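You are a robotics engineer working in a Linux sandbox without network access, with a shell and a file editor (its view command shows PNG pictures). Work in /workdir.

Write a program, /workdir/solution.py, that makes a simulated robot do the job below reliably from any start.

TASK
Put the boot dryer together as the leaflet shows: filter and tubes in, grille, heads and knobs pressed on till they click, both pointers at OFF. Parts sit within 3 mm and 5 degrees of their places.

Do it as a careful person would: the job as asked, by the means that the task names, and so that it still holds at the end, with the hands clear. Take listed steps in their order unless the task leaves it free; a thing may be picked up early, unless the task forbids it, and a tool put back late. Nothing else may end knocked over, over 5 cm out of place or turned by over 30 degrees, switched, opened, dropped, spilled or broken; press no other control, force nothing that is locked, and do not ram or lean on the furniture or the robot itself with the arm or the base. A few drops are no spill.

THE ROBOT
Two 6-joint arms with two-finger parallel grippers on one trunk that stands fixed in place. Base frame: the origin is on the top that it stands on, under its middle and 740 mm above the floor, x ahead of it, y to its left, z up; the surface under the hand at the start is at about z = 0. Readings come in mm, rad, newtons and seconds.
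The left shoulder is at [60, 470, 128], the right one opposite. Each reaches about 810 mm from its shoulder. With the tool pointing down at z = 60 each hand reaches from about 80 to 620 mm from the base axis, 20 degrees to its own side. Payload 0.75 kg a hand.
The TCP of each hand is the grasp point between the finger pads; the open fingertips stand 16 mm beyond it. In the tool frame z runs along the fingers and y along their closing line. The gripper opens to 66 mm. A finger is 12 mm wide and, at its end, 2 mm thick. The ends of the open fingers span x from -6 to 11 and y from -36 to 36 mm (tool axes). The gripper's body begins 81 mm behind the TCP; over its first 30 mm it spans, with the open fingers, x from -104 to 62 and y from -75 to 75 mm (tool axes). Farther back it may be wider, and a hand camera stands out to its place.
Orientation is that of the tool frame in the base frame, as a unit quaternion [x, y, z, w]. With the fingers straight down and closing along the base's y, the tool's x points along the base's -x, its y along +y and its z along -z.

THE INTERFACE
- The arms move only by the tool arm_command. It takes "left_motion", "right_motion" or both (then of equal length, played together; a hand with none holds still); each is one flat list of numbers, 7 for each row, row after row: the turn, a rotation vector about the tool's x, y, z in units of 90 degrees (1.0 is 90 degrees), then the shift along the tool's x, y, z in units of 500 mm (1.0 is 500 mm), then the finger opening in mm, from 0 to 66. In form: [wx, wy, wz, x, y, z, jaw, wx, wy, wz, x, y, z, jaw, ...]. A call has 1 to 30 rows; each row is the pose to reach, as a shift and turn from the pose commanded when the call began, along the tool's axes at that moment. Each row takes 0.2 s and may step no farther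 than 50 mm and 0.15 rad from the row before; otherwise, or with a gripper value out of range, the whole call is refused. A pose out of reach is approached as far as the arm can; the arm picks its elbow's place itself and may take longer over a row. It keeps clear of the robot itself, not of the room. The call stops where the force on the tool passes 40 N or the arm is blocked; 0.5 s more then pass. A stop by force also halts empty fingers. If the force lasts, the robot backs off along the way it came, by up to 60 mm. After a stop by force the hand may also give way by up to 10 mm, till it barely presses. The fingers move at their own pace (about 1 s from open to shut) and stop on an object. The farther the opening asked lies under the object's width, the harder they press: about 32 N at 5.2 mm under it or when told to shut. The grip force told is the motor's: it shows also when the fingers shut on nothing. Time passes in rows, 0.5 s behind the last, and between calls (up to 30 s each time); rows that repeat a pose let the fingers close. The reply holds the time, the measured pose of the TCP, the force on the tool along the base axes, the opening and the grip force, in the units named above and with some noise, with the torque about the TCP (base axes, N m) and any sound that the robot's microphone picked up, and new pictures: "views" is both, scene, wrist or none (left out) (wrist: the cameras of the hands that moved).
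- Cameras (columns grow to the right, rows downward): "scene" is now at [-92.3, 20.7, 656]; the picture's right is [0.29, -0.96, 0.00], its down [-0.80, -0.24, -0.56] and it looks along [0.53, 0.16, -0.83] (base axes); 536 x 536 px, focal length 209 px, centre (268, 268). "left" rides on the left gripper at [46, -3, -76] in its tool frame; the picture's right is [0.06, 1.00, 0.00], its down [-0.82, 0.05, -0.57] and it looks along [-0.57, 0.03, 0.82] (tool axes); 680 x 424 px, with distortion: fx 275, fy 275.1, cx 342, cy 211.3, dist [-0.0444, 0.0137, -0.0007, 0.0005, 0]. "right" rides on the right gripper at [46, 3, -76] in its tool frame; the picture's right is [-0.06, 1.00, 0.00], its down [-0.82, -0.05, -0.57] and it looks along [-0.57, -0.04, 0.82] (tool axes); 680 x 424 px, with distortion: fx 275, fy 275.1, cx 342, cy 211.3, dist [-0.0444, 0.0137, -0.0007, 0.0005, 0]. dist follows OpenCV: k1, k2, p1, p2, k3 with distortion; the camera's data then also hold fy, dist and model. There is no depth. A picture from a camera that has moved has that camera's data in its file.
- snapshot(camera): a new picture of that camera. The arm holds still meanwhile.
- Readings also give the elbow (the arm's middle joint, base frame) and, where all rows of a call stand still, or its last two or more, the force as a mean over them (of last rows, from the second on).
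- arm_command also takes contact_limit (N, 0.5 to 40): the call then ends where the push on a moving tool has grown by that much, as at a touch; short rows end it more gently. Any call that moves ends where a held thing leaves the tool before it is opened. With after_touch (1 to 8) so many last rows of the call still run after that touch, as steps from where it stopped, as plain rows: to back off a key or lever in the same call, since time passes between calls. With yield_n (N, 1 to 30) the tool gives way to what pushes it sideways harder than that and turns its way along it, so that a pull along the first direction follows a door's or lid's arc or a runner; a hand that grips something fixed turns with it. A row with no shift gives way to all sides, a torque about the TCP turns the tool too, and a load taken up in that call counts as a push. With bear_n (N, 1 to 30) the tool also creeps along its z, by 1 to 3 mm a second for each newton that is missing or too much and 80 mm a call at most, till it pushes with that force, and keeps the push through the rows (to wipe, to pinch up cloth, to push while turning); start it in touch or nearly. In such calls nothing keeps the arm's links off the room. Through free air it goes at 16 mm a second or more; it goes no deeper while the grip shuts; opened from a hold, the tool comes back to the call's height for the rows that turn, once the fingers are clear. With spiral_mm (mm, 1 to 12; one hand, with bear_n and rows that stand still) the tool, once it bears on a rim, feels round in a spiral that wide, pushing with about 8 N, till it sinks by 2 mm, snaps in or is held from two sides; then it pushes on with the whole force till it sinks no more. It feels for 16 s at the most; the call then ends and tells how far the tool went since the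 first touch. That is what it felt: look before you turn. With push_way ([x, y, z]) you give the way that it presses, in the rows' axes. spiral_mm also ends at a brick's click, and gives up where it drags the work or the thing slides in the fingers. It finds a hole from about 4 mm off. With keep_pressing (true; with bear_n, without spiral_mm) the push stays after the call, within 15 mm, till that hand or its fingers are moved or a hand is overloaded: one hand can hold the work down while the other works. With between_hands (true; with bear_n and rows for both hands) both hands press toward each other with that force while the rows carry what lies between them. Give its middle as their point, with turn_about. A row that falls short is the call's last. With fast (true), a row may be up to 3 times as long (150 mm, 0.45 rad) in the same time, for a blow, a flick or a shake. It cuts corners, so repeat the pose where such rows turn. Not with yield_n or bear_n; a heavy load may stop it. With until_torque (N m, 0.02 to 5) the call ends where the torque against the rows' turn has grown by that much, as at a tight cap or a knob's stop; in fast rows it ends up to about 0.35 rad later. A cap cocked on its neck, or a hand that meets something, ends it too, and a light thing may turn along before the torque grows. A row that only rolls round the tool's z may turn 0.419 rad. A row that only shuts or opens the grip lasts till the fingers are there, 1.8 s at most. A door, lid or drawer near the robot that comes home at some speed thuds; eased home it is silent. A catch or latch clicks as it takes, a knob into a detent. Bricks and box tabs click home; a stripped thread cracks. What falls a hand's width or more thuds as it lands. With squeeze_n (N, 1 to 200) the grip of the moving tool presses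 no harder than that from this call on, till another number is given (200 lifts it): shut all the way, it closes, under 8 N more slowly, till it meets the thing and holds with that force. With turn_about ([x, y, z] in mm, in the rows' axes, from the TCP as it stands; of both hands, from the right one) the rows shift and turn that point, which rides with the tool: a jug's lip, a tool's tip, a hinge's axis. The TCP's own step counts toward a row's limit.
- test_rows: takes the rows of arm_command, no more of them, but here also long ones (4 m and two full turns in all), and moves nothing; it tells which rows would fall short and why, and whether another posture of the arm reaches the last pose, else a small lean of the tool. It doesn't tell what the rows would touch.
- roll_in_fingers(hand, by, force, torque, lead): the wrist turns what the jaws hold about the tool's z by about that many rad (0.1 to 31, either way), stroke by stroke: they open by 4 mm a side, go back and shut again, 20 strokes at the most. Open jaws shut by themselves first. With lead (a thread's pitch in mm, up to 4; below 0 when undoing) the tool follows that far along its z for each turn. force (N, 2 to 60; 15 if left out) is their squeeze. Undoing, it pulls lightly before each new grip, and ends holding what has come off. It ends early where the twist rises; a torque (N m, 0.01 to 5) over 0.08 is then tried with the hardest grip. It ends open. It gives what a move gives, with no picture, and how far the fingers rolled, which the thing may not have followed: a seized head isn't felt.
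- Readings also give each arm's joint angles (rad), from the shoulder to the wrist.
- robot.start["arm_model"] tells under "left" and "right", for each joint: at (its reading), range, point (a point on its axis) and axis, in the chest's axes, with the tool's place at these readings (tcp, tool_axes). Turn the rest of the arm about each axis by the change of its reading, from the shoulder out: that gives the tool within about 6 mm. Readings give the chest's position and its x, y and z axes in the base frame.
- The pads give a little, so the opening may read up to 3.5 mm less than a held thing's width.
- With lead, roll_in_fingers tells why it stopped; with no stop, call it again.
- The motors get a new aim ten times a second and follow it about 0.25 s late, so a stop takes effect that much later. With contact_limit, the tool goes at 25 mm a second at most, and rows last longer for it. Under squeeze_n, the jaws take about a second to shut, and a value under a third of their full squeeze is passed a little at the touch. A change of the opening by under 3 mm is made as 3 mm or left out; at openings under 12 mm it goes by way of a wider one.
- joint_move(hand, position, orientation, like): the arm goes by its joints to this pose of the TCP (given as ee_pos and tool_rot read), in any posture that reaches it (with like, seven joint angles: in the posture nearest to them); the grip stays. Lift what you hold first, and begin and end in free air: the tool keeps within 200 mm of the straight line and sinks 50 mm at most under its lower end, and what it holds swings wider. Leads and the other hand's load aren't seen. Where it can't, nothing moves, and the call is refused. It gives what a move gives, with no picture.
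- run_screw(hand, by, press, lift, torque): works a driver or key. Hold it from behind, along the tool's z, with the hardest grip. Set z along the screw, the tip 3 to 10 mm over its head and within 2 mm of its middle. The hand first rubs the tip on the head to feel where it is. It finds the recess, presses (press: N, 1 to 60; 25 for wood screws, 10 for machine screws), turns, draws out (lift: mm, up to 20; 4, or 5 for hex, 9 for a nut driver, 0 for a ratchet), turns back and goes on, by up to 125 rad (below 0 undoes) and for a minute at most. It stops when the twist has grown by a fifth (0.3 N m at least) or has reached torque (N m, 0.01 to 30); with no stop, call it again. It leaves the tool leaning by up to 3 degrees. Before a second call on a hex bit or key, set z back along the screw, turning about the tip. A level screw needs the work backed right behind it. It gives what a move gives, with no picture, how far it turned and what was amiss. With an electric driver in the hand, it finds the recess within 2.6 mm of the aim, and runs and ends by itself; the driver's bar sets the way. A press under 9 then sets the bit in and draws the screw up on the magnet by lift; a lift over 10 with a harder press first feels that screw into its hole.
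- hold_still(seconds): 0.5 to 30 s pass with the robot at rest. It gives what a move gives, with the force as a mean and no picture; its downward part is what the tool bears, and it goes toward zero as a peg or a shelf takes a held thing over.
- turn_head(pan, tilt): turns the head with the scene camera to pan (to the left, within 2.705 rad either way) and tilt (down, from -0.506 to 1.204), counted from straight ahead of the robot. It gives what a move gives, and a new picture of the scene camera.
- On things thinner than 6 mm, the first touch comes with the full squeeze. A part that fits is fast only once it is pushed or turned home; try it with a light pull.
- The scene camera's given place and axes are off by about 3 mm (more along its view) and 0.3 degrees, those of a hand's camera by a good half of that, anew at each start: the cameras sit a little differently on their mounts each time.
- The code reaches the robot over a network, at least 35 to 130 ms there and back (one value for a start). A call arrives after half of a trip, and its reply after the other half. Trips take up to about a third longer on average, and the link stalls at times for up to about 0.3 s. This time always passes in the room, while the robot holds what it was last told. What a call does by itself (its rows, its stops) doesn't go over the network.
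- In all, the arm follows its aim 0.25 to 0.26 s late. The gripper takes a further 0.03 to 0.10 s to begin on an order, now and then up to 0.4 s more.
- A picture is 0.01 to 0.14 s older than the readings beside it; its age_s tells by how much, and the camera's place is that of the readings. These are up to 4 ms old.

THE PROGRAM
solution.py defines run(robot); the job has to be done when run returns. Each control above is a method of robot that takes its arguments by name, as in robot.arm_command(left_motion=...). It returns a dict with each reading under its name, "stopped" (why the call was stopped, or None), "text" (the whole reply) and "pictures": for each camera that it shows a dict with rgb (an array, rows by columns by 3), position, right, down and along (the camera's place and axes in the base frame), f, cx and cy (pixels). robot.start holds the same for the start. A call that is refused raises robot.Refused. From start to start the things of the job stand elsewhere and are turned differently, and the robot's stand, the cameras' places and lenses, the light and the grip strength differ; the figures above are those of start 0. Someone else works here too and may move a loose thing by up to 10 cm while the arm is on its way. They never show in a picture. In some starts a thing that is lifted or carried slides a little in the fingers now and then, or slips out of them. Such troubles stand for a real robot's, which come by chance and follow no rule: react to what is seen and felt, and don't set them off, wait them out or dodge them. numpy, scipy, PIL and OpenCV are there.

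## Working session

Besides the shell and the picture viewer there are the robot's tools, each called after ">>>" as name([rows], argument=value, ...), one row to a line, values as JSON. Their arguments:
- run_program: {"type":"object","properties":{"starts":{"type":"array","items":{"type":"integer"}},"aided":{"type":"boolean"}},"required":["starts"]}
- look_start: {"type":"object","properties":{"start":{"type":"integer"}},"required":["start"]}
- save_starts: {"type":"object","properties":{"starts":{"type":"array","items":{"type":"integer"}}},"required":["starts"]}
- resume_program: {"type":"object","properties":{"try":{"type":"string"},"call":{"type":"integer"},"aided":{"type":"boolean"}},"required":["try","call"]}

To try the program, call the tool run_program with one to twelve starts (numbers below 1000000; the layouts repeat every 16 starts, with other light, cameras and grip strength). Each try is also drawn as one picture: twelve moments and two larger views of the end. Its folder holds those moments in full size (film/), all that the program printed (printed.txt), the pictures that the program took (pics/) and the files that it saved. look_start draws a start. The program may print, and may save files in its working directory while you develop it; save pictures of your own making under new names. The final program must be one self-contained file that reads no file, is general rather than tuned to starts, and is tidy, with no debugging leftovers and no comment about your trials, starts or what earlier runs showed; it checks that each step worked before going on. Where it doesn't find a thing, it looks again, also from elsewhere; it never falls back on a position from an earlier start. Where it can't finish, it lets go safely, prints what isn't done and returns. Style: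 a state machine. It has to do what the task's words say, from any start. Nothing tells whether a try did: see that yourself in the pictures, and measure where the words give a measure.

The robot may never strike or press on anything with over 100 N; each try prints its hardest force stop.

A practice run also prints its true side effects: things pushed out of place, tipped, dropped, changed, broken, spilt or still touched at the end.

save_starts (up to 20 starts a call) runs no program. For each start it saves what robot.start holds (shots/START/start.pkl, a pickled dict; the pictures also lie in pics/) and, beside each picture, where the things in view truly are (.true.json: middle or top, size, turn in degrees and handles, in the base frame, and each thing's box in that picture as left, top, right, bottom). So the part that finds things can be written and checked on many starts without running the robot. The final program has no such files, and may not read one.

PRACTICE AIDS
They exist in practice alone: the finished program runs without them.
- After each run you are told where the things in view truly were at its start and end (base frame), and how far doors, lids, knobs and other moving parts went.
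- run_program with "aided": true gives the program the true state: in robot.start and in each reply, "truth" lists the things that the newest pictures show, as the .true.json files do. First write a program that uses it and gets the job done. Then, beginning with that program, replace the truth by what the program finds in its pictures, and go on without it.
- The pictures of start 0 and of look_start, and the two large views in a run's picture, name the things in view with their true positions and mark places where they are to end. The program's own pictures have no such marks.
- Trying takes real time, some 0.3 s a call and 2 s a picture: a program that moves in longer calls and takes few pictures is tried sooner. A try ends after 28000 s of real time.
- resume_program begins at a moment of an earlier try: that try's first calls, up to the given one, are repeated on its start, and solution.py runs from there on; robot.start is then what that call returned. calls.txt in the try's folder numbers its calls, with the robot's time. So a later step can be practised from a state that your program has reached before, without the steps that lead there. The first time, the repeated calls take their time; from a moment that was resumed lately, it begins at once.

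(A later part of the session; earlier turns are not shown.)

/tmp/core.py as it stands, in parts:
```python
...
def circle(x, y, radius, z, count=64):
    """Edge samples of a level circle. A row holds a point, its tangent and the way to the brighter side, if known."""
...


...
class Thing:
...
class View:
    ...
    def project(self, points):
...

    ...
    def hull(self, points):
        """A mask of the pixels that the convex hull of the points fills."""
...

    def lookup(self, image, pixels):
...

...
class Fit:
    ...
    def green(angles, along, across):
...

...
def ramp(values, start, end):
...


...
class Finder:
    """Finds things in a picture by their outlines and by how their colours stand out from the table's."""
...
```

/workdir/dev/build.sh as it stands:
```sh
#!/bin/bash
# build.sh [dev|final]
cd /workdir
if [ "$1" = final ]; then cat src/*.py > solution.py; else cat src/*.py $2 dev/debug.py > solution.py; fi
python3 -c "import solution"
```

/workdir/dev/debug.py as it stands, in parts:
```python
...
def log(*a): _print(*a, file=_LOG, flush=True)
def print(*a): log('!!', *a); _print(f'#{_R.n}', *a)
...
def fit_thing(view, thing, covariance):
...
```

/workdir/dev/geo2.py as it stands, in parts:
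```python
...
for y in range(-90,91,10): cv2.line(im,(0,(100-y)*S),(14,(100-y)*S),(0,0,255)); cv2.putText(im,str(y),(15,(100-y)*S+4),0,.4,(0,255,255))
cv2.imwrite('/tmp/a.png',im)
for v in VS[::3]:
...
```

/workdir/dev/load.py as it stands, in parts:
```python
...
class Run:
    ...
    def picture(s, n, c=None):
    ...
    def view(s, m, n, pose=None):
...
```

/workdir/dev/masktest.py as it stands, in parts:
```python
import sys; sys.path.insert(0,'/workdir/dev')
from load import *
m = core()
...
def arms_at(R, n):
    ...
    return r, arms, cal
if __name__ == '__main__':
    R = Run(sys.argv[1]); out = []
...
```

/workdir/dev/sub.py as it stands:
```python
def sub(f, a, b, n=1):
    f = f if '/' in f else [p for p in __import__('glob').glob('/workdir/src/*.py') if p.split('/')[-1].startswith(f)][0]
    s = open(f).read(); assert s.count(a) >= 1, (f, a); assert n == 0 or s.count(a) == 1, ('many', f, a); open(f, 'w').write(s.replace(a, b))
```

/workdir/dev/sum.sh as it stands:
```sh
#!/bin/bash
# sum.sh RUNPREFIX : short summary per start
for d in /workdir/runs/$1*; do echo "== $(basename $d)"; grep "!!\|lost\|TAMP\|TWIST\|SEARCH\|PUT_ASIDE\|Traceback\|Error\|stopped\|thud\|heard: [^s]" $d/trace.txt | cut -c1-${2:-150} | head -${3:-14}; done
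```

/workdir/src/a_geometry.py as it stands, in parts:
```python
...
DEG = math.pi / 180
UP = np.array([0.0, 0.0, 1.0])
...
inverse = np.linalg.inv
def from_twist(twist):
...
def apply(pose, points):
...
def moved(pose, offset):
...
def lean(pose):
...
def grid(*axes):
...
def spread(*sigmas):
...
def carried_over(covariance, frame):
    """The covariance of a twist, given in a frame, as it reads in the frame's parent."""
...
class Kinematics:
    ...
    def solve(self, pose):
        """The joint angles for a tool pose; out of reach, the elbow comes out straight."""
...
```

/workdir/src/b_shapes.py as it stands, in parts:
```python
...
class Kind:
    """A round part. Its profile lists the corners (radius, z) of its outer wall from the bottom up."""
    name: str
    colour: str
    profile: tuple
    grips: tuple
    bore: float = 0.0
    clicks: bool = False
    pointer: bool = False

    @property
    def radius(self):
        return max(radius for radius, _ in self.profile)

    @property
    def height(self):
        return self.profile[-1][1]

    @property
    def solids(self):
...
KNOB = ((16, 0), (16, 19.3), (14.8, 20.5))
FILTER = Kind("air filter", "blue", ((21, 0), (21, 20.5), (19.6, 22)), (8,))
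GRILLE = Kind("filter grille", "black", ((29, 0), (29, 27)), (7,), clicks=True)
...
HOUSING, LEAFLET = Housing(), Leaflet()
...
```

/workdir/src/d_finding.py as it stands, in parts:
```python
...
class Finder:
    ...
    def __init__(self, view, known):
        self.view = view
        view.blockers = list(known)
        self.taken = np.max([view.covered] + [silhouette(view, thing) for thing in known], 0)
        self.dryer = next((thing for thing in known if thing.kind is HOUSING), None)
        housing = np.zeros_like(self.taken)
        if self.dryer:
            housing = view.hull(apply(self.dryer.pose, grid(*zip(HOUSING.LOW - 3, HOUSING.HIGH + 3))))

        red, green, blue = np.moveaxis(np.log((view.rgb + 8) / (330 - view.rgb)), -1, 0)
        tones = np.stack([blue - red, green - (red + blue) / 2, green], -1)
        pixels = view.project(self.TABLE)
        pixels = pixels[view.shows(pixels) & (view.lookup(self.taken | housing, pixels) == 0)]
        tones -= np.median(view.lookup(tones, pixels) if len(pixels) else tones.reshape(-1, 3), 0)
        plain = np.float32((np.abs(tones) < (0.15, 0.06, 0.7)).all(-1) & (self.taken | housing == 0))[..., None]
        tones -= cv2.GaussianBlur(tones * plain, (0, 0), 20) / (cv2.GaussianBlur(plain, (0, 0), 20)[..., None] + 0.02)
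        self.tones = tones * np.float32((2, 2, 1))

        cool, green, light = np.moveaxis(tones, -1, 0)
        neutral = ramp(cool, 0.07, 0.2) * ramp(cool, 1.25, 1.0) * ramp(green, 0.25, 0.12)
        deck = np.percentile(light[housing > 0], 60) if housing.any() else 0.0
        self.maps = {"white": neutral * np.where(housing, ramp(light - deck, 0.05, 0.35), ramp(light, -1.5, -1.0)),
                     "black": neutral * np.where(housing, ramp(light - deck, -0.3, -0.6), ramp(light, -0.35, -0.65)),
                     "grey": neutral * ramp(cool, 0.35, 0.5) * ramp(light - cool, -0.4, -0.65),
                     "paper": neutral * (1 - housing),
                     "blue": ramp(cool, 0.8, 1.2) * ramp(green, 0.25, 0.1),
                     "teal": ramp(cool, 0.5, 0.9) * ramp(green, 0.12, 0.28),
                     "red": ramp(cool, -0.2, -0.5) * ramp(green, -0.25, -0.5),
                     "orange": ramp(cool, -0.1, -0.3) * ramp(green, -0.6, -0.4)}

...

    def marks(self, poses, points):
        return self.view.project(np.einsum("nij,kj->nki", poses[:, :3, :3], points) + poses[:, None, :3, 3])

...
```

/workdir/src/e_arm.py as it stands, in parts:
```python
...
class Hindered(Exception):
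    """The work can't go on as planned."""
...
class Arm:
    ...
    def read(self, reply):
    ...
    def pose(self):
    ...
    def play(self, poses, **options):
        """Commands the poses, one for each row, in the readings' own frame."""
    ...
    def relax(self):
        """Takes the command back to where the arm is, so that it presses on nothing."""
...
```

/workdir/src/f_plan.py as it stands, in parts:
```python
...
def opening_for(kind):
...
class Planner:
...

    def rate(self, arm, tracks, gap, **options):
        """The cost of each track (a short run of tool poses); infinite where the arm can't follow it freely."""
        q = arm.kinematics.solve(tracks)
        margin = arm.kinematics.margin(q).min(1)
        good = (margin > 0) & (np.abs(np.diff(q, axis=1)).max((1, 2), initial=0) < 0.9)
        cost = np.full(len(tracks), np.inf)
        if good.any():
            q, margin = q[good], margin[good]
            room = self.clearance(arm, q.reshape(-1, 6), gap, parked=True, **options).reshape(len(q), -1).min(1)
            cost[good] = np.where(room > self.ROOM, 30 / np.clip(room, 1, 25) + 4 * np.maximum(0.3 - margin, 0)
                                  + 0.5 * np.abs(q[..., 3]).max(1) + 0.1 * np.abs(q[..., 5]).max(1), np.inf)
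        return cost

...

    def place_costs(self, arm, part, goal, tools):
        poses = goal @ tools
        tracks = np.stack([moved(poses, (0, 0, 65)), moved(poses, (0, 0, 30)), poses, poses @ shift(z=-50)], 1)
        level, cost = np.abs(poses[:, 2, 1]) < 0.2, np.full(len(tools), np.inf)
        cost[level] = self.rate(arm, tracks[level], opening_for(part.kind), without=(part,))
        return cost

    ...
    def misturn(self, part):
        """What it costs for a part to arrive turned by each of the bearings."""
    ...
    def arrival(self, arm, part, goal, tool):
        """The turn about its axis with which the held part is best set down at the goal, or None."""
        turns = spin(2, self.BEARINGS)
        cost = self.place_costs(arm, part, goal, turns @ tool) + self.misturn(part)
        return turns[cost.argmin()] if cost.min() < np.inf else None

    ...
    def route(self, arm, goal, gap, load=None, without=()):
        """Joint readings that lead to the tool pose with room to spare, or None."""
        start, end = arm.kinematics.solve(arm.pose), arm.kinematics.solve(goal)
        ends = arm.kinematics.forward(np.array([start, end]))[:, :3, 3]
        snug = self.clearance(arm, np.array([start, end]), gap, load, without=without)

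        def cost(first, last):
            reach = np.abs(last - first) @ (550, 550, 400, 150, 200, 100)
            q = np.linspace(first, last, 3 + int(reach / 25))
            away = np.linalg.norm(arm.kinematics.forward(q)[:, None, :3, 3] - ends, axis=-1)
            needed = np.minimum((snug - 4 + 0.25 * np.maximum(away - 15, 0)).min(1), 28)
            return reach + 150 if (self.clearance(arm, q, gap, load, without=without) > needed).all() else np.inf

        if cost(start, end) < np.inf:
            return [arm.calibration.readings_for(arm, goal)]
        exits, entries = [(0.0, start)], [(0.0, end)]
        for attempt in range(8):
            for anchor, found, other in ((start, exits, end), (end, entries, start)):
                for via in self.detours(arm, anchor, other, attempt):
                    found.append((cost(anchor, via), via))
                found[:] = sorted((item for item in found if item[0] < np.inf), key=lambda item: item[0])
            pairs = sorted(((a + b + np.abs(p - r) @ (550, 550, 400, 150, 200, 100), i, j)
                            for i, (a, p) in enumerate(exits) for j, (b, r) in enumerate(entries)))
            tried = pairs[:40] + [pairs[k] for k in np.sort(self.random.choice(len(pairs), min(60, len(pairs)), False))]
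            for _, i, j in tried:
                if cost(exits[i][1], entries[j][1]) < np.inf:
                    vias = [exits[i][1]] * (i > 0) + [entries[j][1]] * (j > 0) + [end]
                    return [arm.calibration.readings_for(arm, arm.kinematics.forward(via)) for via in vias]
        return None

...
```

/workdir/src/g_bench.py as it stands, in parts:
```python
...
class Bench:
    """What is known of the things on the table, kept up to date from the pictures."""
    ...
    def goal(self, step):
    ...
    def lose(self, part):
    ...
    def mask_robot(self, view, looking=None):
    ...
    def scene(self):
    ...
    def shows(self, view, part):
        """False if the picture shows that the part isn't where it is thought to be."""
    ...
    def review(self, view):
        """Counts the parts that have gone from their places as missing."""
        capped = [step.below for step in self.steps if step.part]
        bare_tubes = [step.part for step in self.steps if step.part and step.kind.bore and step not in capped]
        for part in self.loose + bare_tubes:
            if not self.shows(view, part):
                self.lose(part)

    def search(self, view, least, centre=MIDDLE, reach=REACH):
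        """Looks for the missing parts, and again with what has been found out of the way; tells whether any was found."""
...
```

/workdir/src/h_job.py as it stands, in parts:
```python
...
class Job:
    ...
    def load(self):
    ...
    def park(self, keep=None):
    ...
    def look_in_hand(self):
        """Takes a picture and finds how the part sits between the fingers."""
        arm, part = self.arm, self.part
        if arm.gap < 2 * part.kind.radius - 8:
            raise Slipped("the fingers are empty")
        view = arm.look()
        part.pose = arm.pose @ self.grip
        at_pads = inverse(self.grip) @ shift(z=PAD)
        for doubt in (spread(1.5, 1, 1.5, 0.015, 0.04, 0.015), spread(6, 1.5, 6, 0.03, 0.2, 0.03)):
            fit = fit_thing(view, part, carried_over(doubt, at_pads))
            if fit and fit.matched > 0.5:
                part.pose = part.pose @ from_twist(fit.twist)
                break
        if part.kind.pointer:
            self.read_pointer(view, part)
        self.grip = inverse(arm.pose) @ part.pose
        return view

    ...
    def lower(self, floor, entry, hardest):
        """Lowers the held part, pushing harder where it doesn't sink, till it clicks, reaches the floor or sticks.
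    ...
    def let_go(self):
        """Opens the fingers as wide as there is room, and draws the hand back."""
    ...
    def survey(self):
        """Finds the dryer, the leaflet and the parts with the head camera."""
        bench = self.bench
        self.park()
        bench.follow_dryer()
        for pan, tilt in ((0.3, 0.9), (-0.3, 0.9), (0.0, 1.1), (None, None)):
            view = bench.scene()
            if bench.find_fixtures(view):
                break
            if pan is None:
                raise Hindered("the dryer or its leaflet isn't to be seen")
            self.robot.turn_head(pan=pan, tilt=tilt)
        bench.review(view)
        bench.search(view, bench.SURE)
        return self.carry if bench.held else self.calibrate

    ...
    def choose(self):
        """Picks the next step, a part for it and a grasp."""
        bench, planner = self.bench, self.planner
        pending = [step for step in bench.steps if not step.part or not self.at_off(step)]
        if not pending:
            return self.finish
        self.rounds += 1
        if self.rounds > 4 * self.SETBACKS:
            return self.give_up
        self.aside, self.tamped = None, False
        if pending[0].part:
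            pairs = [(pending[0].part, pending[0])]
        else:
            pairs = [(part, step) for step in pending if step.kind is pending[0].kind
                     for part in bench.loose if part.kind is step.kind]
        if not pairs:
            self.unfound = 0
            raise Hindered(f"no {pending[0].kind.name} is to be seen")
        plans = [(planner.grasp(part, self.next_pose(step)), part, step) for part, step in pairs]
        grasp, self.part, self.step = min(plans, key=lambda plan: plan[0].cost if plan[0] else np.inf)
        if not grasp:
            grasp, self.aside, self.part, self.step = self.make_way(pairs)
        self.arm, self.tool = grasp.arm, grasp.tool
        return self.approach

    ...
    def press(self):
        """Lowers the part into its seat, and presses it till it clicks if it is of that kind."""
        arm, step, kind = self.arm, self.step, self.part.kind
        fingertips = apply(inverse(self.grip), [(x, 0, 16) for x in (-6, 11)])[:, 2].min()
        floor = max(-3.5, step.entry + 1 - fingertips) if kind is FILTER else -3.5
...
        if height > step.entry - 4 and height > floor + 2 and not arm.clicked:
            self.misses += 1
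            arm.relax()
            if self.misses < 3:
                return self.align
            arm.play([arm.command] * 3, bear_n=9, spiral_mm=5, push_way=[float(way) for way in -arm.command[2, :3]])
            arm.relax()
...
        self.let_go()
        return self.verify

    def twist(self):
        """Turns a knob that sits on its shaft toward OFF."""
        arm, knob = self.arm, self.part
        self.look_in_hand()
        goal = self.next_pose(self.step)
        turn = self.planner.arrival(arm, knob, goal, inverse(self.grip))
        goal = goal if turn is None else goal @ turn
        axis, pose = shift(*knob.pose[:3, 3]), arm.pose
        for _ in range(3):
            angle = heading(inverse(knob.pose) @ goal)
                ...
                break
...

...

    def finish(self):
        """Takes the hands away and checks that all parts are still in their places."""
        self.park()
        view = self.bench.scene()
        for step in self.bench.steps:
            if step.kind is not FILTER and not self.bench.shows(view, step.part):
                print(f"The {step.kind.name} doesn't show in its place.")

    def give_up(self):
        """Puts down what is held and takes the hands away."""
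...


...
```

```bash
cd /workdir && dev/sum.sh 013 130 6 | grep -v "PUT_ASIDE"; cat > dev/showtest.py <<'EOF'
import sys; sys.path.insert(0,'/workdir/dev')
from masktest import *
KINDS = {k.name: k for k in (m.FILTER, m.GRILLE, m.HEAT_KNOB, m.TIMER_KNOB, m.GLOVE_TUBE, m.BOOT_TUBE, m.GLOVE_HEAD, m.BOOT_HEAD, m.HOUSING, m.LEAFLET)}
def bench_at(R, n):
    S = pickle.load(open(R.dir + '/states.pkl', 'rb')); st = [s for s in S if s[0] < n][-1]
    r, arms, cal = arms_at(R, n); b = m.Bench(r, arms, cal)
    b.things += [m.Thing(KINDS[k], p) for k, p in st[2]]
    b.dryer = next(t for t in b.things if t.kind is m.HOUSING); b.leaflet = next((t for t in b.things if t.kind is m.LEAFLET), None)
    return b, b.mask_robot(R.view(m, n))
if __name__ == '__main__':
    out = []
    for a in sys.argv[1:]:
        name, n = a.split(':'); R = Run(name); n = int(n); b, v = bench_at(R, n)
        img = np.ascontiguousarray(R.picture(n)[1]['rgb'][..., ::-1]); F = m.Finder(v, [b.dryer, b.leaflet])
        c = v.project(b.dryer.pose[:3, 3] + (0, 0, 90)).astype(int); crop = lambda im: cv2.resize(im[c[1]-50:c[1]+40, c[0]-60:c[0]+60], None, fx=5, fy=5, interpolation=cv2.INTER_NEAREST)
        A = crop(img); W = crop(np.repeat((F.maps['white'] * 255).astype(np.uint8)[..., None], 3, 2))
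        for p in b.things:
            if p.kind not in (m.HOUSING, m.LEAFLET) and not b.shows(v, p):
                core = v.project(m.apply(p.pose, np.outer(np.linspace(0.25, 0.7, 5) * p.kind.height, m.UP)))
                print(a, p.kind.name, p.pose[:3, 3], v.lookup(F.tones, core).round(2).tolist())
                for q in core: cv2.circle(A, tuple(((q - c + (60.5, 50.5)) * 5).astype(int)), 2, (0, 0, 255), -1)
        out.append(np.vstack([A, W]))
    cv2.imwrite('/tmp/a.png', np.hstack(out))
EOF
for s in 19 20 21; do grep -B2 -m1 lost runs/013_start$s/trace.txt | cut -c1-100; done
```

```text
== 013_start16
#46 t=88.4 cpu=12 TAMP
!! The boot dryer is put together.
== 013_start17
#54 t=93.9 cpu=13 TAMP
   #258 t=361.9 arm_command {} | heard: thud / stopped in row 7 (left hand): the held thing left the tool; the commanded pose is n
!! carry: the part slipped out of the fingers
   lost glove tube@[292.1 131.3 198.2] lean 0 yaw -27.3
   lost glove tube@[349.5 138.7 121.2] lean 0 yaw 20.8
   lost glove head@[350.5 138.3 185. ] lean 0 yaw 129.4
== 013_start18
== 013_start19
#19 t=48.9 cpu=11 SEARCH
== 013_start20
#48 t=96.6 cpu=12 TAMP
   lost glove head@[226.4 -29.2  23. ] lean 0 yaw 0.0
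#156 t=246.2 cpu=18 TWIST
   lost glove tube@[426.3 136.9 121. ] lean 0 yaw -0.9
#241 t=354.8 cpu=25 SEARCH
   #274 t=407.1 arm_command {} | stops so far: 1, the hardest at 49 N / stopped in row 3 (left hand): the force on the tool passed
== 013_start21
#48 t=87.6 cpu=12 TAMP
#196 t=294.2 cpu=21 TWIST
#227 t=330.5 cpu=23 TWIST
   lost glove tube@[405.5 124.3 120.9] lean 0 yaw 20.2
#274 t=385.6 cpu=27 SEARCH
   #304 t=439.4 arm_command {} | stops so far: 1, the hardest at 61 N / stopped in row 3 (left hand): the force on the tool passed
== 013_start22
   lost glove tube@[169.1 189.6  55. ] lean 0 yaw 0.0
== 013_start23
#46 t=83.4 cpu=13 TAMP
!! The glove tube doesn't show in its place.
!! The boot tube doesn't show in its place.
!! The boot dryer is put together.
#920 t=1191.2 cpu=73 SURVEY
   #922 fit-scene dryer base: m=0.93 n=388 s=0.61 d=[ 0.5  0.5 -0. ] [-0.  -0.   0.1]
   lost glove tube@[419.3 170.4 121.2] lean 0 yaw -53.0
#104 t=169.3 cpu=14 SURVEY
   #106 fit-scene dryer base: m=0.93 n=438 s=0.57 d=[-0.5  0.3  0. ] [ 0. -0.  0.]
   lost glove head@[226.4 -29.2  23. ] lean 0 yaw 0.0
#272 t=380.7 cpu=26 SURVEY
   #274 fit-scene dryer base: m=0.91 n=386 s=0.54 d=[ 0.2 -1.2  0. ] [-0.  0. -0.]
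   lost glove tube@[405.5 124.3 120.9] lean 0 yaw 20.2
```

```bash
cd /workdir && grep -B2 "lost glove tube" runs/013_start20/trace.txt | cut -c1-80; python3 dev/showtest.py 013_start19:922 013_start21:274 013_start23:510 | cut -c1-300; grep -v "push\|settled\|fit " runs/013_start19/trace.txt | sed -n 1,50p | cut -c1-170
```

```text
#239 t=349.3 cpu=24 SURVEY
   #241 fit-scene dryer base: m=0.92 n=390 s=0.55 d=[-0.6  1.5  0. ] [-0. -0. -0
   lost glove tube@[426.3 136.9 121. ] lean 0 yaw -0.9
013_start19:922 glove tube [418.98 170.69  67.72] [[0.8600000143051147, -0.10999999940395355, -0.8600000143051147], [0.8899999856948853, -0.1599999964237213, -0.8899999856948853], [0.7599999904632568, -0.10999999940395355, -0.8899999856948853], [0.7200000286102295, -0.14000000059604645, -0.910000026
013_start21:274 glove tube [405.34 124.54  66.68] [[0.7699999809265137, -0.05000000074505806, -0.6399999856948853], [0.7699999809265137, -0.03999999910593033, -0.6000000238418579], [0.7699999809265137, -0.07000000029802322, -0.6200000047683716], [0.8199999928474426, -0.05000000074505806, -0.66000002
013_start23:510 boot tube [328.35  90.38  66.1 ] [[1.0499999523162842, -0.12999999523162842, -0.6700000166893005], [1.2300000190734863, -0.1599999964237213, -0.47999998927116394], [1.2200000286102295, -0.12999999523162842, -0.5], [1.2599999904632568, -0.12999999523162842, -0.4300000071525574], [0.81
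013_start23:510 glove tube [335.76 165.49  66.09] [[1.1699999570846558, -0.14000000059604645, -0.3700000047683716], [1.1799999475479126, -0.15000000596046448, -0.3700000047683716], [1.190000057220459, -0.17000000178813934, -0.4000000059604645], [1.2599999904632568, -0.12999999523162842, -0.370000004
#0 t=0 cpu=0 STOW
#2 t=7.6 cpu=0 SURVEY
   #3 fit-scene dryer base: m=0.92 n=508 s=0.62 d=[ 1.7  5.5 -0. ] [-0.  -0.  -0.4]
   #3 search 12 1.15 
      air filter@[279.2 187.   11. ] lean 0 yaw 0.0 r=1.67 truth [273.0, 184.0, 11.0] yaw 108.0 tilt 0 
      boot head@[260.8 305.9  25. ] lean 0 yaw 0.0 r=1.63 truth [254.0, 303.0, 25.0] yaw -47.0 tilt 0 
      glove head@[169.8  15.2  23. ] lean 0 yaw 0.0 r=1.60 truth [160.0, 13.0, 23.0] yaw -77.0 tilt 0 
      heat knob@[262.3 -39.9  10.2] lean 0 yaw 0.0 r=1.60 truth [254.0, -43.0, 11.0] yaw -75.0 tilt 0 
      glove head@[ 180.2 -237.    23. ] lean 0 yaw 0.0 r=1.59 truth [172.0, -240.0, 23.0] yaw -52.0 tilt 0 
      timer knob@[ 210.  -157.2   10.2] lean 0 yaw 0.0 r=1.59 truth [202.0, -159.0, 11.0] yaw -122.0 tilt 0 
      boot head@[162.9 213.8  25. ] lean 0 yaw 0.0 r=1.56 truth [155.0, 211.0, 25.0] yaw -72.0 tilt 0 
      filter grille@[260.8  61.5  13.5] lean 0 yaw 0.0 r=1.39 truth [257.0, 58.0, 14.0] yaw 30.0 tilt 0 
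      glove tube@[297.1 441.2  55. ] lean 0 yaw 0.0 r=1.34 truth [293.0, 434.0, 55.0] yaw 82.0 tilt 0 
      boot tube@[400.4 243.   82.5] lean 0 yaw 0.0 r=1.34 truth [403.0, 245.0, 83.0] yaw -102.0 tilt 0 
      boot tube@[206.4 477.9  82.5] lean 0 yaw 0.0 r=1.30 truth [197.0, 471.0, 83.0] yaw -168.0 tilt 0
   #3 search ['glove tube'] 1.15
#3 t=7.6 cpu=8 CALIBRATE
   #11 fit-scene dryer base: m=0.92 n=508 s=0.62 d=[-0.1  0.1 -0. ] [ 0. -0. -0.]
#11 t=31.5 cpu=9 CALIBRATE
   #19 fit-scene dryer base: m=0.92 n=508 s=0.62 d=[-0.1  0.2 -0. ] [ 0. -0. -0.]
#19 t=48.9 cpu=11 CALIBRATE
#19 t=48.9 cpu=11 SEARCH
   #21 search ['glove tube'] 1.15 
      glove tube@[374.6 326.8  55. ] lean 0 yaw 0.0 r=1.27 truth [366.0, 322.0, 55.0] yaw -41.0 tilt 0
#23 t=54.8 cpu=11 CHOOSE
#23 t=54.8 cpu=12 APPROACH left air filter@[279.2 187.   11. ] lean 0 yaw 0.0 tilt 10 aside=False
#25 t=59.7 cpu=12 TAKE
#31 t=65.8 cpu=12 LIFT
   pads in part [-2.3 -0.7 18.3] gap 39.8 air filter@[280.8 186.5  54.3] lean 0 yaw 0.1  truth [273.0, 185.0, 55.0] yaw 108.0 tilt 1
#33 t=67.1 cpu=12 CARRY
#33 t=67.1 cpu=12 PUT_ASIDE
   pads in part [-2.4 -0.7 18.4] gap 39.8 air filter@[250.1 178.9  58.3] lean 1 yaw -23.9  truth [243.0, 178.0, 59.0] yaw 85.0 tilt 0
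#44 t=79.2 cpu=12 SURVEY
   #46 fit-scene dryer base: m=0.93 n=508 s=0.62 d=[-0.   0.2 -0. ] [ 0. -0. -0.]
#46 t=84.0 cpu=13 CALIBRATE
#46 t=84.0 cpu=13 CHOOSE
#46 t=84.0 cpu=13 APPROACH left air filter@[250. 180.  11.] lean 0 yaw -24.0 tilt 10 aside=False
#48 t=89.8 cpu=14 TAKE
#57 t=99.2 cpu=14 LIFT
   pads in part [-2.8 -0.4 17.5] gap 39.8 air filter@[249.3 178.8  53.5] lean 1 yaw -24.1  truth [242.0, 177.0, 54.0] yaw 84.0 tilt 0
#59 t=100.5 cpu=14 CARRY
#59 t=100.5 cpu=14 PUT_ASIDE
   pads in part [-2.8 -0.4 17.6] gap 39.8 air filter@[248.9 180.6  53.4] lean 0 yaw -24.1  truth [242.0, 179.0, 54.0] yaw 84.0 tilt 1
#70 t=111.8 cpu=14 SURVEY
   #72 fit-scene dryer base: m=0.92 n=508 s=0.62 d=[ 0.   0.3 -0. ] [ 0. -0. -0.]
#72 t=116.9 cpu=15 CALIBRATE
#72 t=116.9 cpu=15 CHOOSE
#72 t=116.9 cpu=15 APPROACH left air filter@[250. 180.  11.] lean 0 yaw -24.0 tilt 10 aside=False
#74 t=122.7 cpu=15 TAKE
#80 t=129.0 cpu=15 LIFT
```

View /tmp/a.png

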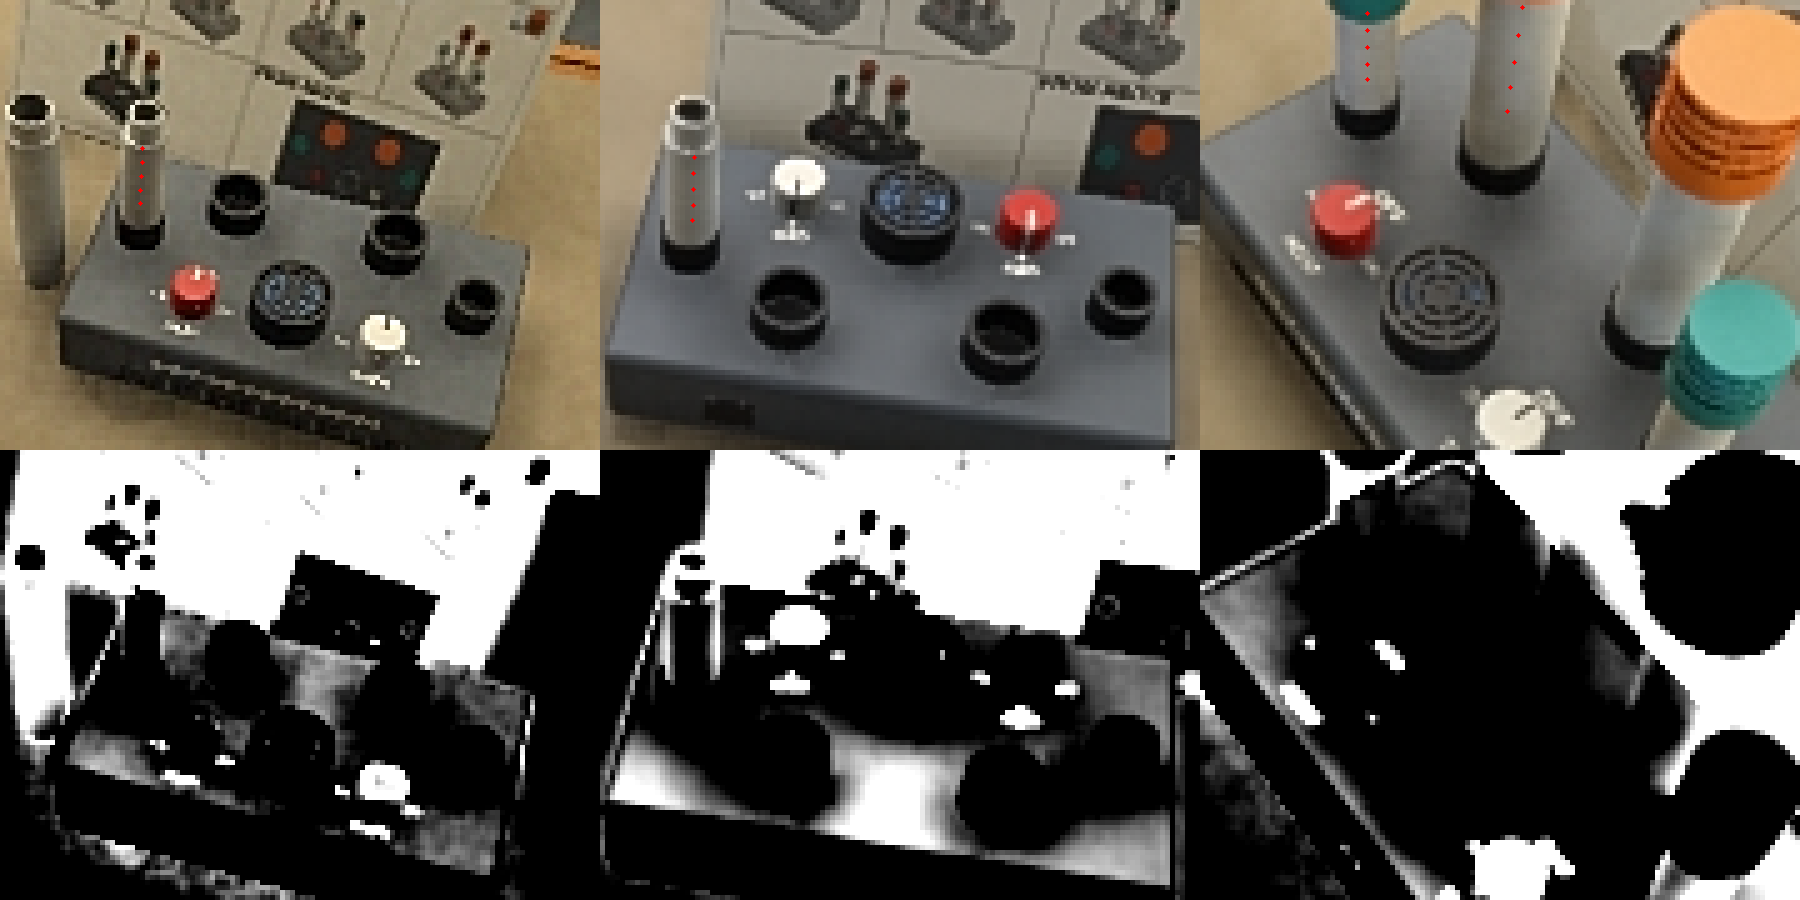

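```bash
cd /workdir && awk '/^#4[6-9][0-9] .*APPROACH/{f=1} f' runs/013_start17/trace.txt | head -64 | cut -c1-170; awk '/^#2[45][0-9] .*APPROACH/{f=1} f' runs/013_start17/trace.txt | grep -v "push\|settled" | head -22 | cut -c1-170
```

```text
#470 t=637.8 cpu=42 APPROACH left glove head@[ 49.  253.1  23. ] lean 0 yaw 0.0 tilt 10 aside=False
   #473 fit glove head: m=0.94 n=136 s=0.39 d=[ 1.  -0.1 -1.9] [ 0.1 -0.3 -0. ]
#473 t=647.8 cpu=42 TAKE
   #475 fit glove head: m=0.96 n=135 s=0.43 d=[ 0.4  0.  -0.1] [ 0.1 -0.2  0. ]
   settled [-0.8 -0.4  0.3] [-0.   0.3  0.1] #477
   settled [-0.  -0.5 -1. ] [ 0.3  0.1 -0.2] #480
#481 t=656.6 cpu=42 LIFT
   #483 fit glove head: m=0.97 n=72 s=0.44 d=[ 0.9 -1.5  0.6] [-0.2 -0.5 -0. ]
   pads in part [-2.1  1.7 22.4] gap 40.8 glove head@[ 48.4 251.   67.4] lean 1 yaw 0.6  truth [50.0, 250.0, 68.0] yaw 26.0 tilt 0
#483 t=658.0 cpu=42 CARRY
   #486 fit glove head: m=0.90 n=73 s=0.38 d=[ 0.3  0.1 -0.2] [0.3 1.  0. ]
   pads in part [-2.8  1.8 22.5] gap 40.5 glove head@[394.1 161.  222.8] lean 1 yaw 129.1  truth [396.0, 162.0, 222.0] yaw 155.0 tilt 2
   #486 fit glove tube: m=0.83 n=327 s=0.51 d=[ 0.7 -0.7  1.8] [0.  0.1 0. ]
#486 t=666.8 cpu=43 ALIGN
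   #489 fit glove head: m=0.79 n=78 s=0.30 d=[ 2.3 -0.4 -2.9] [-0.4 -1.6  0. ]
   pads in part [-4.4  2.  25.6] gap 40.5 glove head@[349.3 139.7 207.6] lean 2 yaw 129.5  truth [352.0, 139.0, 207.0] yaw 154.0 tilt 7
   #489 fit glove tube: m=1.00 n=30 s=0.47 d=[-0.5 -0.   0. ] [-0.   0.1  0. ]
   settled [ 0.   0.2 -0. ] [-0.2  0.1 -0.2] #491
#491 t=671.8 cpu=43 PRESS
   #492 push 0 h=15.6 off [ 0.6 -0.5] F [ 3.  -4.4  1.5] gap 40.5
   #493 push 0 h=13.7 off [ 1.  -0.6] F [ 3.  -3.3  1.3] gap 40.5
   #494 push 0 h=12.2 off [ 0.9 -0.4] F [ 2.5 -3.1  1.1] gap 40.5
   #495 push 0 h=10.8 off [ 0.8 -0.6] F [ 3.2 -3.6  0.9] gap 40.5
   #496 push 0 h=9.6 off [ 1.3 -0.3] F [ 2.9 -2.4  1.3] gap 40.5
   #497 push 0 h=9.7 off [ 1.5 -0.6] F [ 2.5 -3.8  2.6] gap 40.5
   #498 push 4 h=9.7 off [ 1.4 -0.5] F [-0.5 -0.9  1.9] gap 40.5
   #499 push 7 h=9.7 off [ 1.3 -0.4] F [ 2.5 -1.8  5.5] gap 40.5
   #500 push 10 h=9.7 off [ 1.1 -0.3] F [ 0.8 -2.1  8.2] gap 40.5
   #501 push 14 h=8.6 off [ 0.3 -0.3] F [ 2.5 -0.8 11.2] gap 40.5
   #502 push 13 h=8.6 off [ 0.2 -0.3] F [ 1.6 -1.8 11.3] gap 40.5
   #503 push 16 h=7.5 off [-0.3  0.3] F [ 0.7 -0.4 11.2] gap 40.5
   #504 push 15 h=7.4 off [-0.1  0.2] F [ 1.6 -2.  14. ] gap 40.5
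   #505 push 19 h=7.4 off [0.  0.3] F [ 1.8 -2.3 16.3] gap 40.5
   #506 push 22 h=7.5 off [-0.1  0.3] F [ 0.   0.1 16.7] gap 40.5
   #507 push 26 h=7.5 off [-0.1  0.4] F [ 1.4 -1.  21. ] gap 40.5
   #508 push 29 h=7.4 off [-0.1  0.4] F [ 2.9 -2.6 28.6] gap 40.5
   #509 push 33 h=7.5 off [-0.2  0.2] F [ 3.6 -3.2 30.5] gap 40.5
   #510 push 36 h=7.6 off [-0.2  0.2] F [ 1.8 -1.4 29.7] gap 40.5
   #511 push 40 h=7.6 off [-0.3  0.2] F [ 1.8 -1.3 33.2] gap 40.5
#515 t=697.9 cpu=43 VERIFY
   #516 fit dryer base: m=0.68 n=183 s=0.37 d=[0.6 0.6 0.6] [ 0.1 -0.1 -0.1]
   #516 fit glove head: m=0.40 n=136 s=0.16 d=[-0.8  1.  -1. ] [ 0.3 -0.4 -0. ]
   lost glove head@[350.5 138.3 185. ] lean 0 yaw 129.4
!! verify: the glove head doesn't sit in its place
#516 t=697.9 cpu=43 RECOVER
#520 t=702.9 cpu=43 SURVEY
   #522 fit-scene dryer base: m=0.92 n=202 s=0.55 d=[-1.3  0.6  0. ] [-0.   0.   0.4]
   #522 search ['glove head'] 1.15 
      glove head@[550.7 171.   21. ] lean 90 yaw 64.8 r=1.28 truth [356.0, 132.0, 191.0] yaw 155.0 tilt 22
#522 t=706.9 cpu=44 CALIBRATE
#522 t=706.9 cpu=44 CHOOSE
#522 t=706.9 cpu=44 APPROACH left glove head@[550.7 171.   21. ] lean 90 yaw 64.8 tilt 50 aside=False
   #524 fit glove head: m=0.07 n=138 s=0.04 d=[ 0.1 -5.2 -3.9] [ 0.4 -0.  -0. ]
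   lost glove head@[550.7 171.   21. ] lean 90 yaw 64.8
!! approach: the glove head isn't where it was
#524 t=712.9 cpu=44 RECOVER
#527 t=716.5 cpu=44 SURVEY
   #529 fit-scene dryer base: m=0.92 n=202 s=0.55 d=[-1.3  0.6  0. ] [-0.   0.   0.4]
   #529 search ['glove head'] 1.15 
      glove head@[549.7 171.   21. ] lean 90 yaw -115.6 r=1.26 truth [356.0, 132.0, 191.0] yaw 155.0 tilt 22
#529 t=721.3 cpu=45 CALIBRATE
#529 t=721.3 cpu=45 CHOOSE
#529 t=721.3 cpu=45 APPROACH left glove head@[549.7 171.   21. ] lean 90 yaw -115.6 tilt 90 aside=False
   #530 t=727.2 arm_command {} | left hand out of reach, approached as far as the arm can: row 22 (row 22: the arm is stretched; short by 12.0 mm and 0.017 rad)
#245 t=345.8 cpu=26 APPROACH left glove tube@[415.6 345.5  55. ] lean 0 yaw 0.0 tilt 20 aside=False
   #247 fit glove tube: m=0.85 n=376 s=0.40 d=[-0.2 -6.1  2.4] [-0.5 -0.3 -0. ]
#247 t=349.7 cpu=26 TAKE
   #249 fit glove tube: m=0.83 n=372 s=0.38 d=[0.9 0.2 1.1] [-0.1 -0.2 -0. ]
#255 t=358.0 cpu=26 LIFT
   #257 fit glove tube: m=0.73 n=318 s=0.36 d=[1.  0.4 0.3] [-0.3 -0.1  0. ]
   pads in part [-2.1 -0.3 77.2] gap 29.6 glove tube@[415.1 340.9 101.6] lean 1 yaw -0.0  truth [417.0, 341.0, 100.0] yaw 65.0 tilt 0
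#257 t=359.4 cpu=26 CARRY
   #258 t=361.9 arm_command {} | heard: thud / stopped in row 7 (left hand): the held thing left the tool; the commanded pose is now the measured one
!! carry: the part slipped out of the fingers
   lost glove tube@[292.1 131.3 198.2] lean 0 yaw -27.3
#258 t=361.9 cpu=27 RECOVER
#262 t=367.3 cpu=27 SURVEY
   #264 fit-scene dryer base: m=0.91 n=361 s=0.62 d=[-0.3  0.6  0. ] [-0.   0.   0.5]
   #264 search ['glove tube'] 1.15 
      glove tube@[342.6 322.2  15.5] lean 90 yaw -171.2 r=1.36 truth [345.0, 319.0, 16.0] yaw 100.0 tilt 90
#264 t=369.9 cpu=28 CALIBRATE
#264 t=369.9 cpu=28 CHOOSE
#264 t=369.9 cpu=28 APPROACH left glove tube@[342.6 322.2  15.5] lean 90 yaw -171.2 tilt 75 aside=False
   #267 fit glove tube: m=0.93 n=155 s=0.52 d=[-1.1  1.3  0.5] [-1.1 -0.6 -0. ]
#267 t=379.8 cpu=28 TAKE
   #269 fit glove tube: m=0.90 n=146 s=0.52 d=[-0.6  0.1 -0.1] [-0.1 -0.1 -0. ]
```

```bash
cd /workdir && cat > dev/clicks.py <<'EOF'
import sys, glob, re
for d in sorted(glob.glob(f'/workdir/runs/{sys.argv[1]}*')):
    L = open(d + '/trace.txt').read().split('\n'); out = []; name = ''
    for i, l in enumerate(L):
        if 'APPROACH' in l: name = re.search(r'APPROACH (\w)\w+ (\w+ \w)', l).group(2) + re.search(r'tilt (\S+)', l).group(1)
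        if 'heard: snap' in l:
            p = [x for x in L[max(0, i - 3):i] if ' push ' in x]
            if p: q = re.search(r'push (\d+) h=(\S+) .* F \[(.*)\]', p[-1]); out.append(f'{name}:{q.group(1)}/{float(q.group(3).split()[2]):.0f}@{q.group(2)}')
    print(d[-7:], *out)
EOF
python3 dev/clicks.py 013; grep -c "ALIGN" runs/013_start{16,17,23}/trace.txt
```

```text
start16 filter g20:14/18@1.2 heat k20:7/15@2.1 timer k10:13/14@2.5 glove h20:22/19@1.9 glove h10:19/17@2.9 boot h37:18/15@1.9 boot h65:20/16@4.0
start17 filter g10:7/14@0.7 heat k10:10/16@1.4 timer k10:16/18@2.0 glove h10:20/18@2.2
start18
start19 filter g10:10/15@0.7 heat k10:14/20@1.3 timer k10:10/13@1.8
start20 filter g20:10/17@0.2 heat k30:10/16@2.6 timer k10:8/13@0.9
start21 filter g20:10/16@0.4 heat k30:14/16@1.5 timer k30:10/15@2.2
start22
start23 filter g10:10/18@0.9 heat k10:7/15@1.7 timer k10:10/16@1.9 glove h10:17/18@0.1 glove h30:13/18@2.3 boot h10:19/16@3.7 boot h20:22/18@3.5
runs/013_start16/trace.txt:12
runs/013_start17/trace.txt:11
runs/013_start23/trace.txt:12
```

```bash
cd /workdir && cat > dev/vactest.py <<'EOF'
import sys; sys.path.insert(0,'/workdir/dev')
from showtest import *
for d in sorted(glob.glob('/workdir/runs/01[23]*')):
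    R = Run(os.path.basename(d)); E, O = [], []
    ns = [n for (n, c) in R.files if c == 'scene' and n > 20][::2][-9:]
    for n in ns:
        b, v = bench_at(R, n); T = R.log[n][2]['truth']
        if not all(a.parked for a in b.arms): continue
        light = np.log((v.rgb[..., 1] + 8) / (330 - v.rgb[..., 1]))
        top = v.hull(m.apply(b.dryer.pose, m.grid((-160, 160), (-90, 86), [66]))); deck = np.median(light[top > 0])
        for x, y, _, inner, top in m.HOUSING.COLLARS[:4]:
            c = m.apply(b.dryer.pose, (x, y, 66)); px = v.project(m.apply(b.dryer.pose, m.circle(x, y, inner - 9, top - 1, 4)[:, :3]))
            occ = any('tube' in o['name'] and np.hypot(*(c[:2] - o['centre'][:2])) < 14 for o in T)
            (O if occ else E).append(v.lookup(light, px).mean() - deck)
    print(d[-8:], 'empty', np.percentile(E or [9], [0, 50, 90, 100]), 'occupied', np.percentile(O or [9], [0, 10, 50, 100]))
EOF
python3 dev/vactest.py
```

```text
2_start3 empty [-1.92 -1.91 -1.9  -1.9 ] occupied [1.01 1.02 1.09 1.13]
2_start8 empty [-2.81 -2.65 -2.39 -2.35] occupied [-0.2  -0.2  -0.16 -0.12]
_start16 empty [-2.99 -2.6  -2.4  -2.39] occupied [0.2  0.34 0.44 0.59]
_start17 empty [-2.57 -2.18 -1.92 -1.9 ] occupied [0.06 0.08 0.16 0.27]
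_start18 empty [-2.48 -2.22 -2.05 -2.03] occupied [9. 9. 9. 9.]
_start19 empty [-2.73 -2.42 -2.24 -2.18] occupied [-0.33 -0.3  -0.24 -0.23]
_start20 empty [-2.85 -2.53 -2.29 -2.24] occupied [-0.14 -0.12 -0.07 -0.06]
_start21 empty [-2.75 -2.21 -1.85 -1.8 ] occupied [-0.08 -0.06 -0.01  0.02]
_start22 empty [-3.14 -2.9  -2.64 -2.62] occupied [9. 9. 9. 9.]
_start23 empty [-2.37 -2.09 -1.98 -1.9 ] occupied [-0.07  0.02  0.16  0.31]
```

```bash
cd /workdir && python3 - <<'EOF'
import sys; sys.path.insert(0,'/workdir/dev')
from sub import sub
sub('d', '''        housing = np.zeros_like(self.taken)
        if self.dryer:
            housing = view.hull(apply(self.dryer.pose, grid(*zip(HOUSING.LOW - 3, HOUSING.HIGH + 3))))

''', '''        housing = deck = np.zeros_like(self.taken)
        if self.dryer:
            corners = apply(self.dryer.pose, grid(*zip(HOUSING.LOW - 3, HOUSING.HIGH + 3)))
            housing, deck = view.hull(corners), view.hull(corners[1::2]) & (self.taken == 0)

''')
sub('d', '''        tones = np.stack([blue - red, green - (red + blue) / 2, green], -1)
''', '''        self.over_deck = green - (np.median(green[deck > 0]) if deck.any() else 0)
        tones = np.stack([blue - red, green - (red + blue) / 2, green], -1)
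''')
sub('d', '''        deck = np.percentile(light[housing > 0], 60) if housing.any() else 0.0
        self.maps = {"white": neutral * np.where(housing, ramp(light - deck, 0.05, 0.35), ramp(light, -1.5, -1.0)),
                     "black": neutral * np.where(housing, ramp(light - deck, -0.3, -0.6), ramp(light, -0.35, -0.65)),
''', '''        self.maps = {"white": neutral * np.where(housing, ramp(self.over_deck, 0.1, 0.45), ramp(light, -1.5, -1.0)),
                     "black": neutral * np.where(housing, ramp(self.over_deck, -0.3, -0.6), ramp(light, -0.35, -0.65)),
''')
sub('d', '''    def marks(self, poses, points):
''', '''    def vacant(self, seat):
        """Whether the black mouth of the collar round a tube's seat shows."""
        pixels = self.view.project(apply(seat, circle(0, 0, 6, 21, 4)[:, :3]))
        return self.view.shows(pixels).all() and self.view.lookup(self.over_deck, pixels).mean() < -1.0

    def marks(self, poses, points):
''')
sub('g', '''        capped = [step.below for step in self.steps if step.part]
        bare_tubes = [step.part for step in self.steps if step.part and step.kind.bore and step not in capped]
        for part in self.loose + bare_tubes:
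            if not self.shows(view, part):
                self.lose(part)
''', '''        finder = Finder(view, [self.dryer])
        gone = [step for step in self.steps if step.part and step.kind.bore and finder.vacant(self.goal(step))]
        gone += [step for step in self.steps if step.part and step.below in gone]
        for part in [step.part for step in gone] + [part for part in self.loose if not self.shows(view, part)]:
            self.lose(part)
''')
sub('b', '''    pointer: bool = False

''', '''    pointer: bool = False
    proud: float = 0.0

''')
sub('b', '''(19.6, 22)), (8,))''', '''(19.6, 22)), (8,), proud=6)''')
sub('b', '''    """A round part. Its profile lists the corners (radius, z) of its outer wall from the bottom up."""
''', '''    """A round part. Its profile lists the corners (radius, z) of its outer wall from the bottom up.

    The grips are heights for the fingertips. A part that sinks deeper than they can follow is let go proud of its seat.
    """
''')
sub('f', '''    def rate(self, arm, tracks, gap, **options):
        """The cost of each track (a short run of tool poses); infinite where the arm can't follow it freely."""
        q = arm.kinematics.solve(tracks)
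        margin = arm.kinematics.margin(q).min(1)
        good = (margin > 0) & (np.abs(np.diff(q, axis=1)).max((1, 2), initial=0) < 0.9)
''', '''    def rate(self, arm, tracks, gap, slack=0.0, **options):
        """The cost of each track (a short run of tool poses); infinite where the arm can't follow it freely."""
        q = arm.kinematics.solve(tracks)
        margin = arm.kinematics.margin(q).min(1)
        good = (margin > -0.015 * slack) & (np.abs(np.diff(q, axis=1)).max((1, 2), initial=0) < 0.9)
''')
sub('f', '''            cost[good] = np.where(room > self.ROOM, 30 / np.clip(room, 1, 25) + 4 * np.maximum(0.3 - margin, 0)
                                  + 0.5 * np.abs(q[..., 3]).max(1) + 0.1 * np.abs(q[..., 5]).max(1), np.inf)
''', '''            strain = 4 * np.maximum(0.3 - margin, 0) + 0.5 * np.abs(q[..., 3]).max(1) + 0.1 * np.abs(q[..., 5]).max(1)
            cost[good] = np.where(room > self.ROOM - slack, 30 / np.clip(room, 1, 25) + strain, np.inf)
''')
sub('f', '''    def place_costs(self, arm, part, goal, tools):
        poses = goal @ tools
''', '''    def place_costs(self, arm, part, goal, tools, slack=0.0):
        poses = moved(goal, part.kind.proud * UP) @ tools
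''')
sub('f', 'opening_for(part.kind), without=(part,))', 'opening_for(part.kind), slack, without=(part,))')
sub('f', 'self.place_costs(arm, part, goal, turns @ tool) + self.misturn(part)', 'self.place_costs(arm, part, goal, turns @ tool, slack=3.0) + self.misturn(part)')
sub('h', '''        for doubt in (spread(1.5, 1, 1.5, 0.015, 0.04, 0.015), spread(6, 1.5, 6, 0.03, 0.2, 0.03)):
            fit = fit_thing(view, part, carried_over(doubt, at_pads))
            if fit and fit.matched > 0.5:
                part.pose = part.pose @ from_twist(fit.twist)
                break
''', '''        held, slid = [fit_thing(view, part, carried_over(doubt, at_pads))
                      for doubt in (spread(1.5, 1, 1.5, 0.015, 0.04, 0.015), spread(6, 1.5, 6, 0.03, 0.2, 0.03))]
        fit = slid if not held or (slid and slid.score > 1.08 * held.score) else held
        if fit and fit.matched > 0.45:
            part.pose = part.pose @ from_twist(fit.twist)
''')
s = open('src/h_job.py').read()
a = s.index('        fingertips = apply(inverse(self.grip)'); b = s.index('    def twist')
s = s[:a] + '''        fingertips = apply(inverse(self.grip), [(x, 0, 16) for x in (-6, 11)])[:, 2].min()
        floor = max(-3.5, step.entry + 1 - fingertips) if kind.proud else -3.5
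        if self.misses == 2:
            self.lower(floor, step.entry, 7)
            arm.play([arm.command] * 3, bear_n=9, spiral_mm=5, push_way=[float(way) for way in -arm.command[2, :3]])
            arm.relax()
        height = self.lower(floor, step.entry, self.HARDEST_PUSH if kind.clicks else 8)
        if not arm.clicked and (kind.clicks or height > max(floor + 2, 6)):
            arm.relax()
            self.look_in_hand()
            sits = inverse(self.bench.goal(step)) @ self.part.pose
            if sits[2, 3] > 6 or lean(sits) > 4 * DEG or np.hypot(*sits[:2, 3]) > 3:
                self.misses += 1
                if self.misses > 3:
                    raise Hindered(f"the {kind.name} doesn't go in")
                return self.align
        self.let_go()
        return self.verify

''' + s[b:]
a = s.index('        for step in self.bench.steps:\n            if step.kind is not FILTER'); b = s.index('    def give_up')
s = s[:a].replace('''        self.park()
        view = self.bench.scene()
''', '''        self.park()
''') + '\n' + s[b:]
s = s.replace('''    def finish(self):
        """Takes the hands away and checks that all parts are still in their places."""
        self.park()

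''', '').replace('return self.finish', 'return None')
open('src/h_job.py', 'w').write(s)
sub('dev/debug.py', ' finish ', ' ')
EOF
dev/build.sh dev && grep -n "def give_up" -B3 -A6 src/h_job.py
```

```text
460-                    self.back_off(arm)
461-        return self.survey
462-
463:    def give_up(self):
464-        """Puts down what is held and takes the hands away."""
465-        if self.bench.held:
466-            self.put_aside()
467-        self.park()
468-
469-
```

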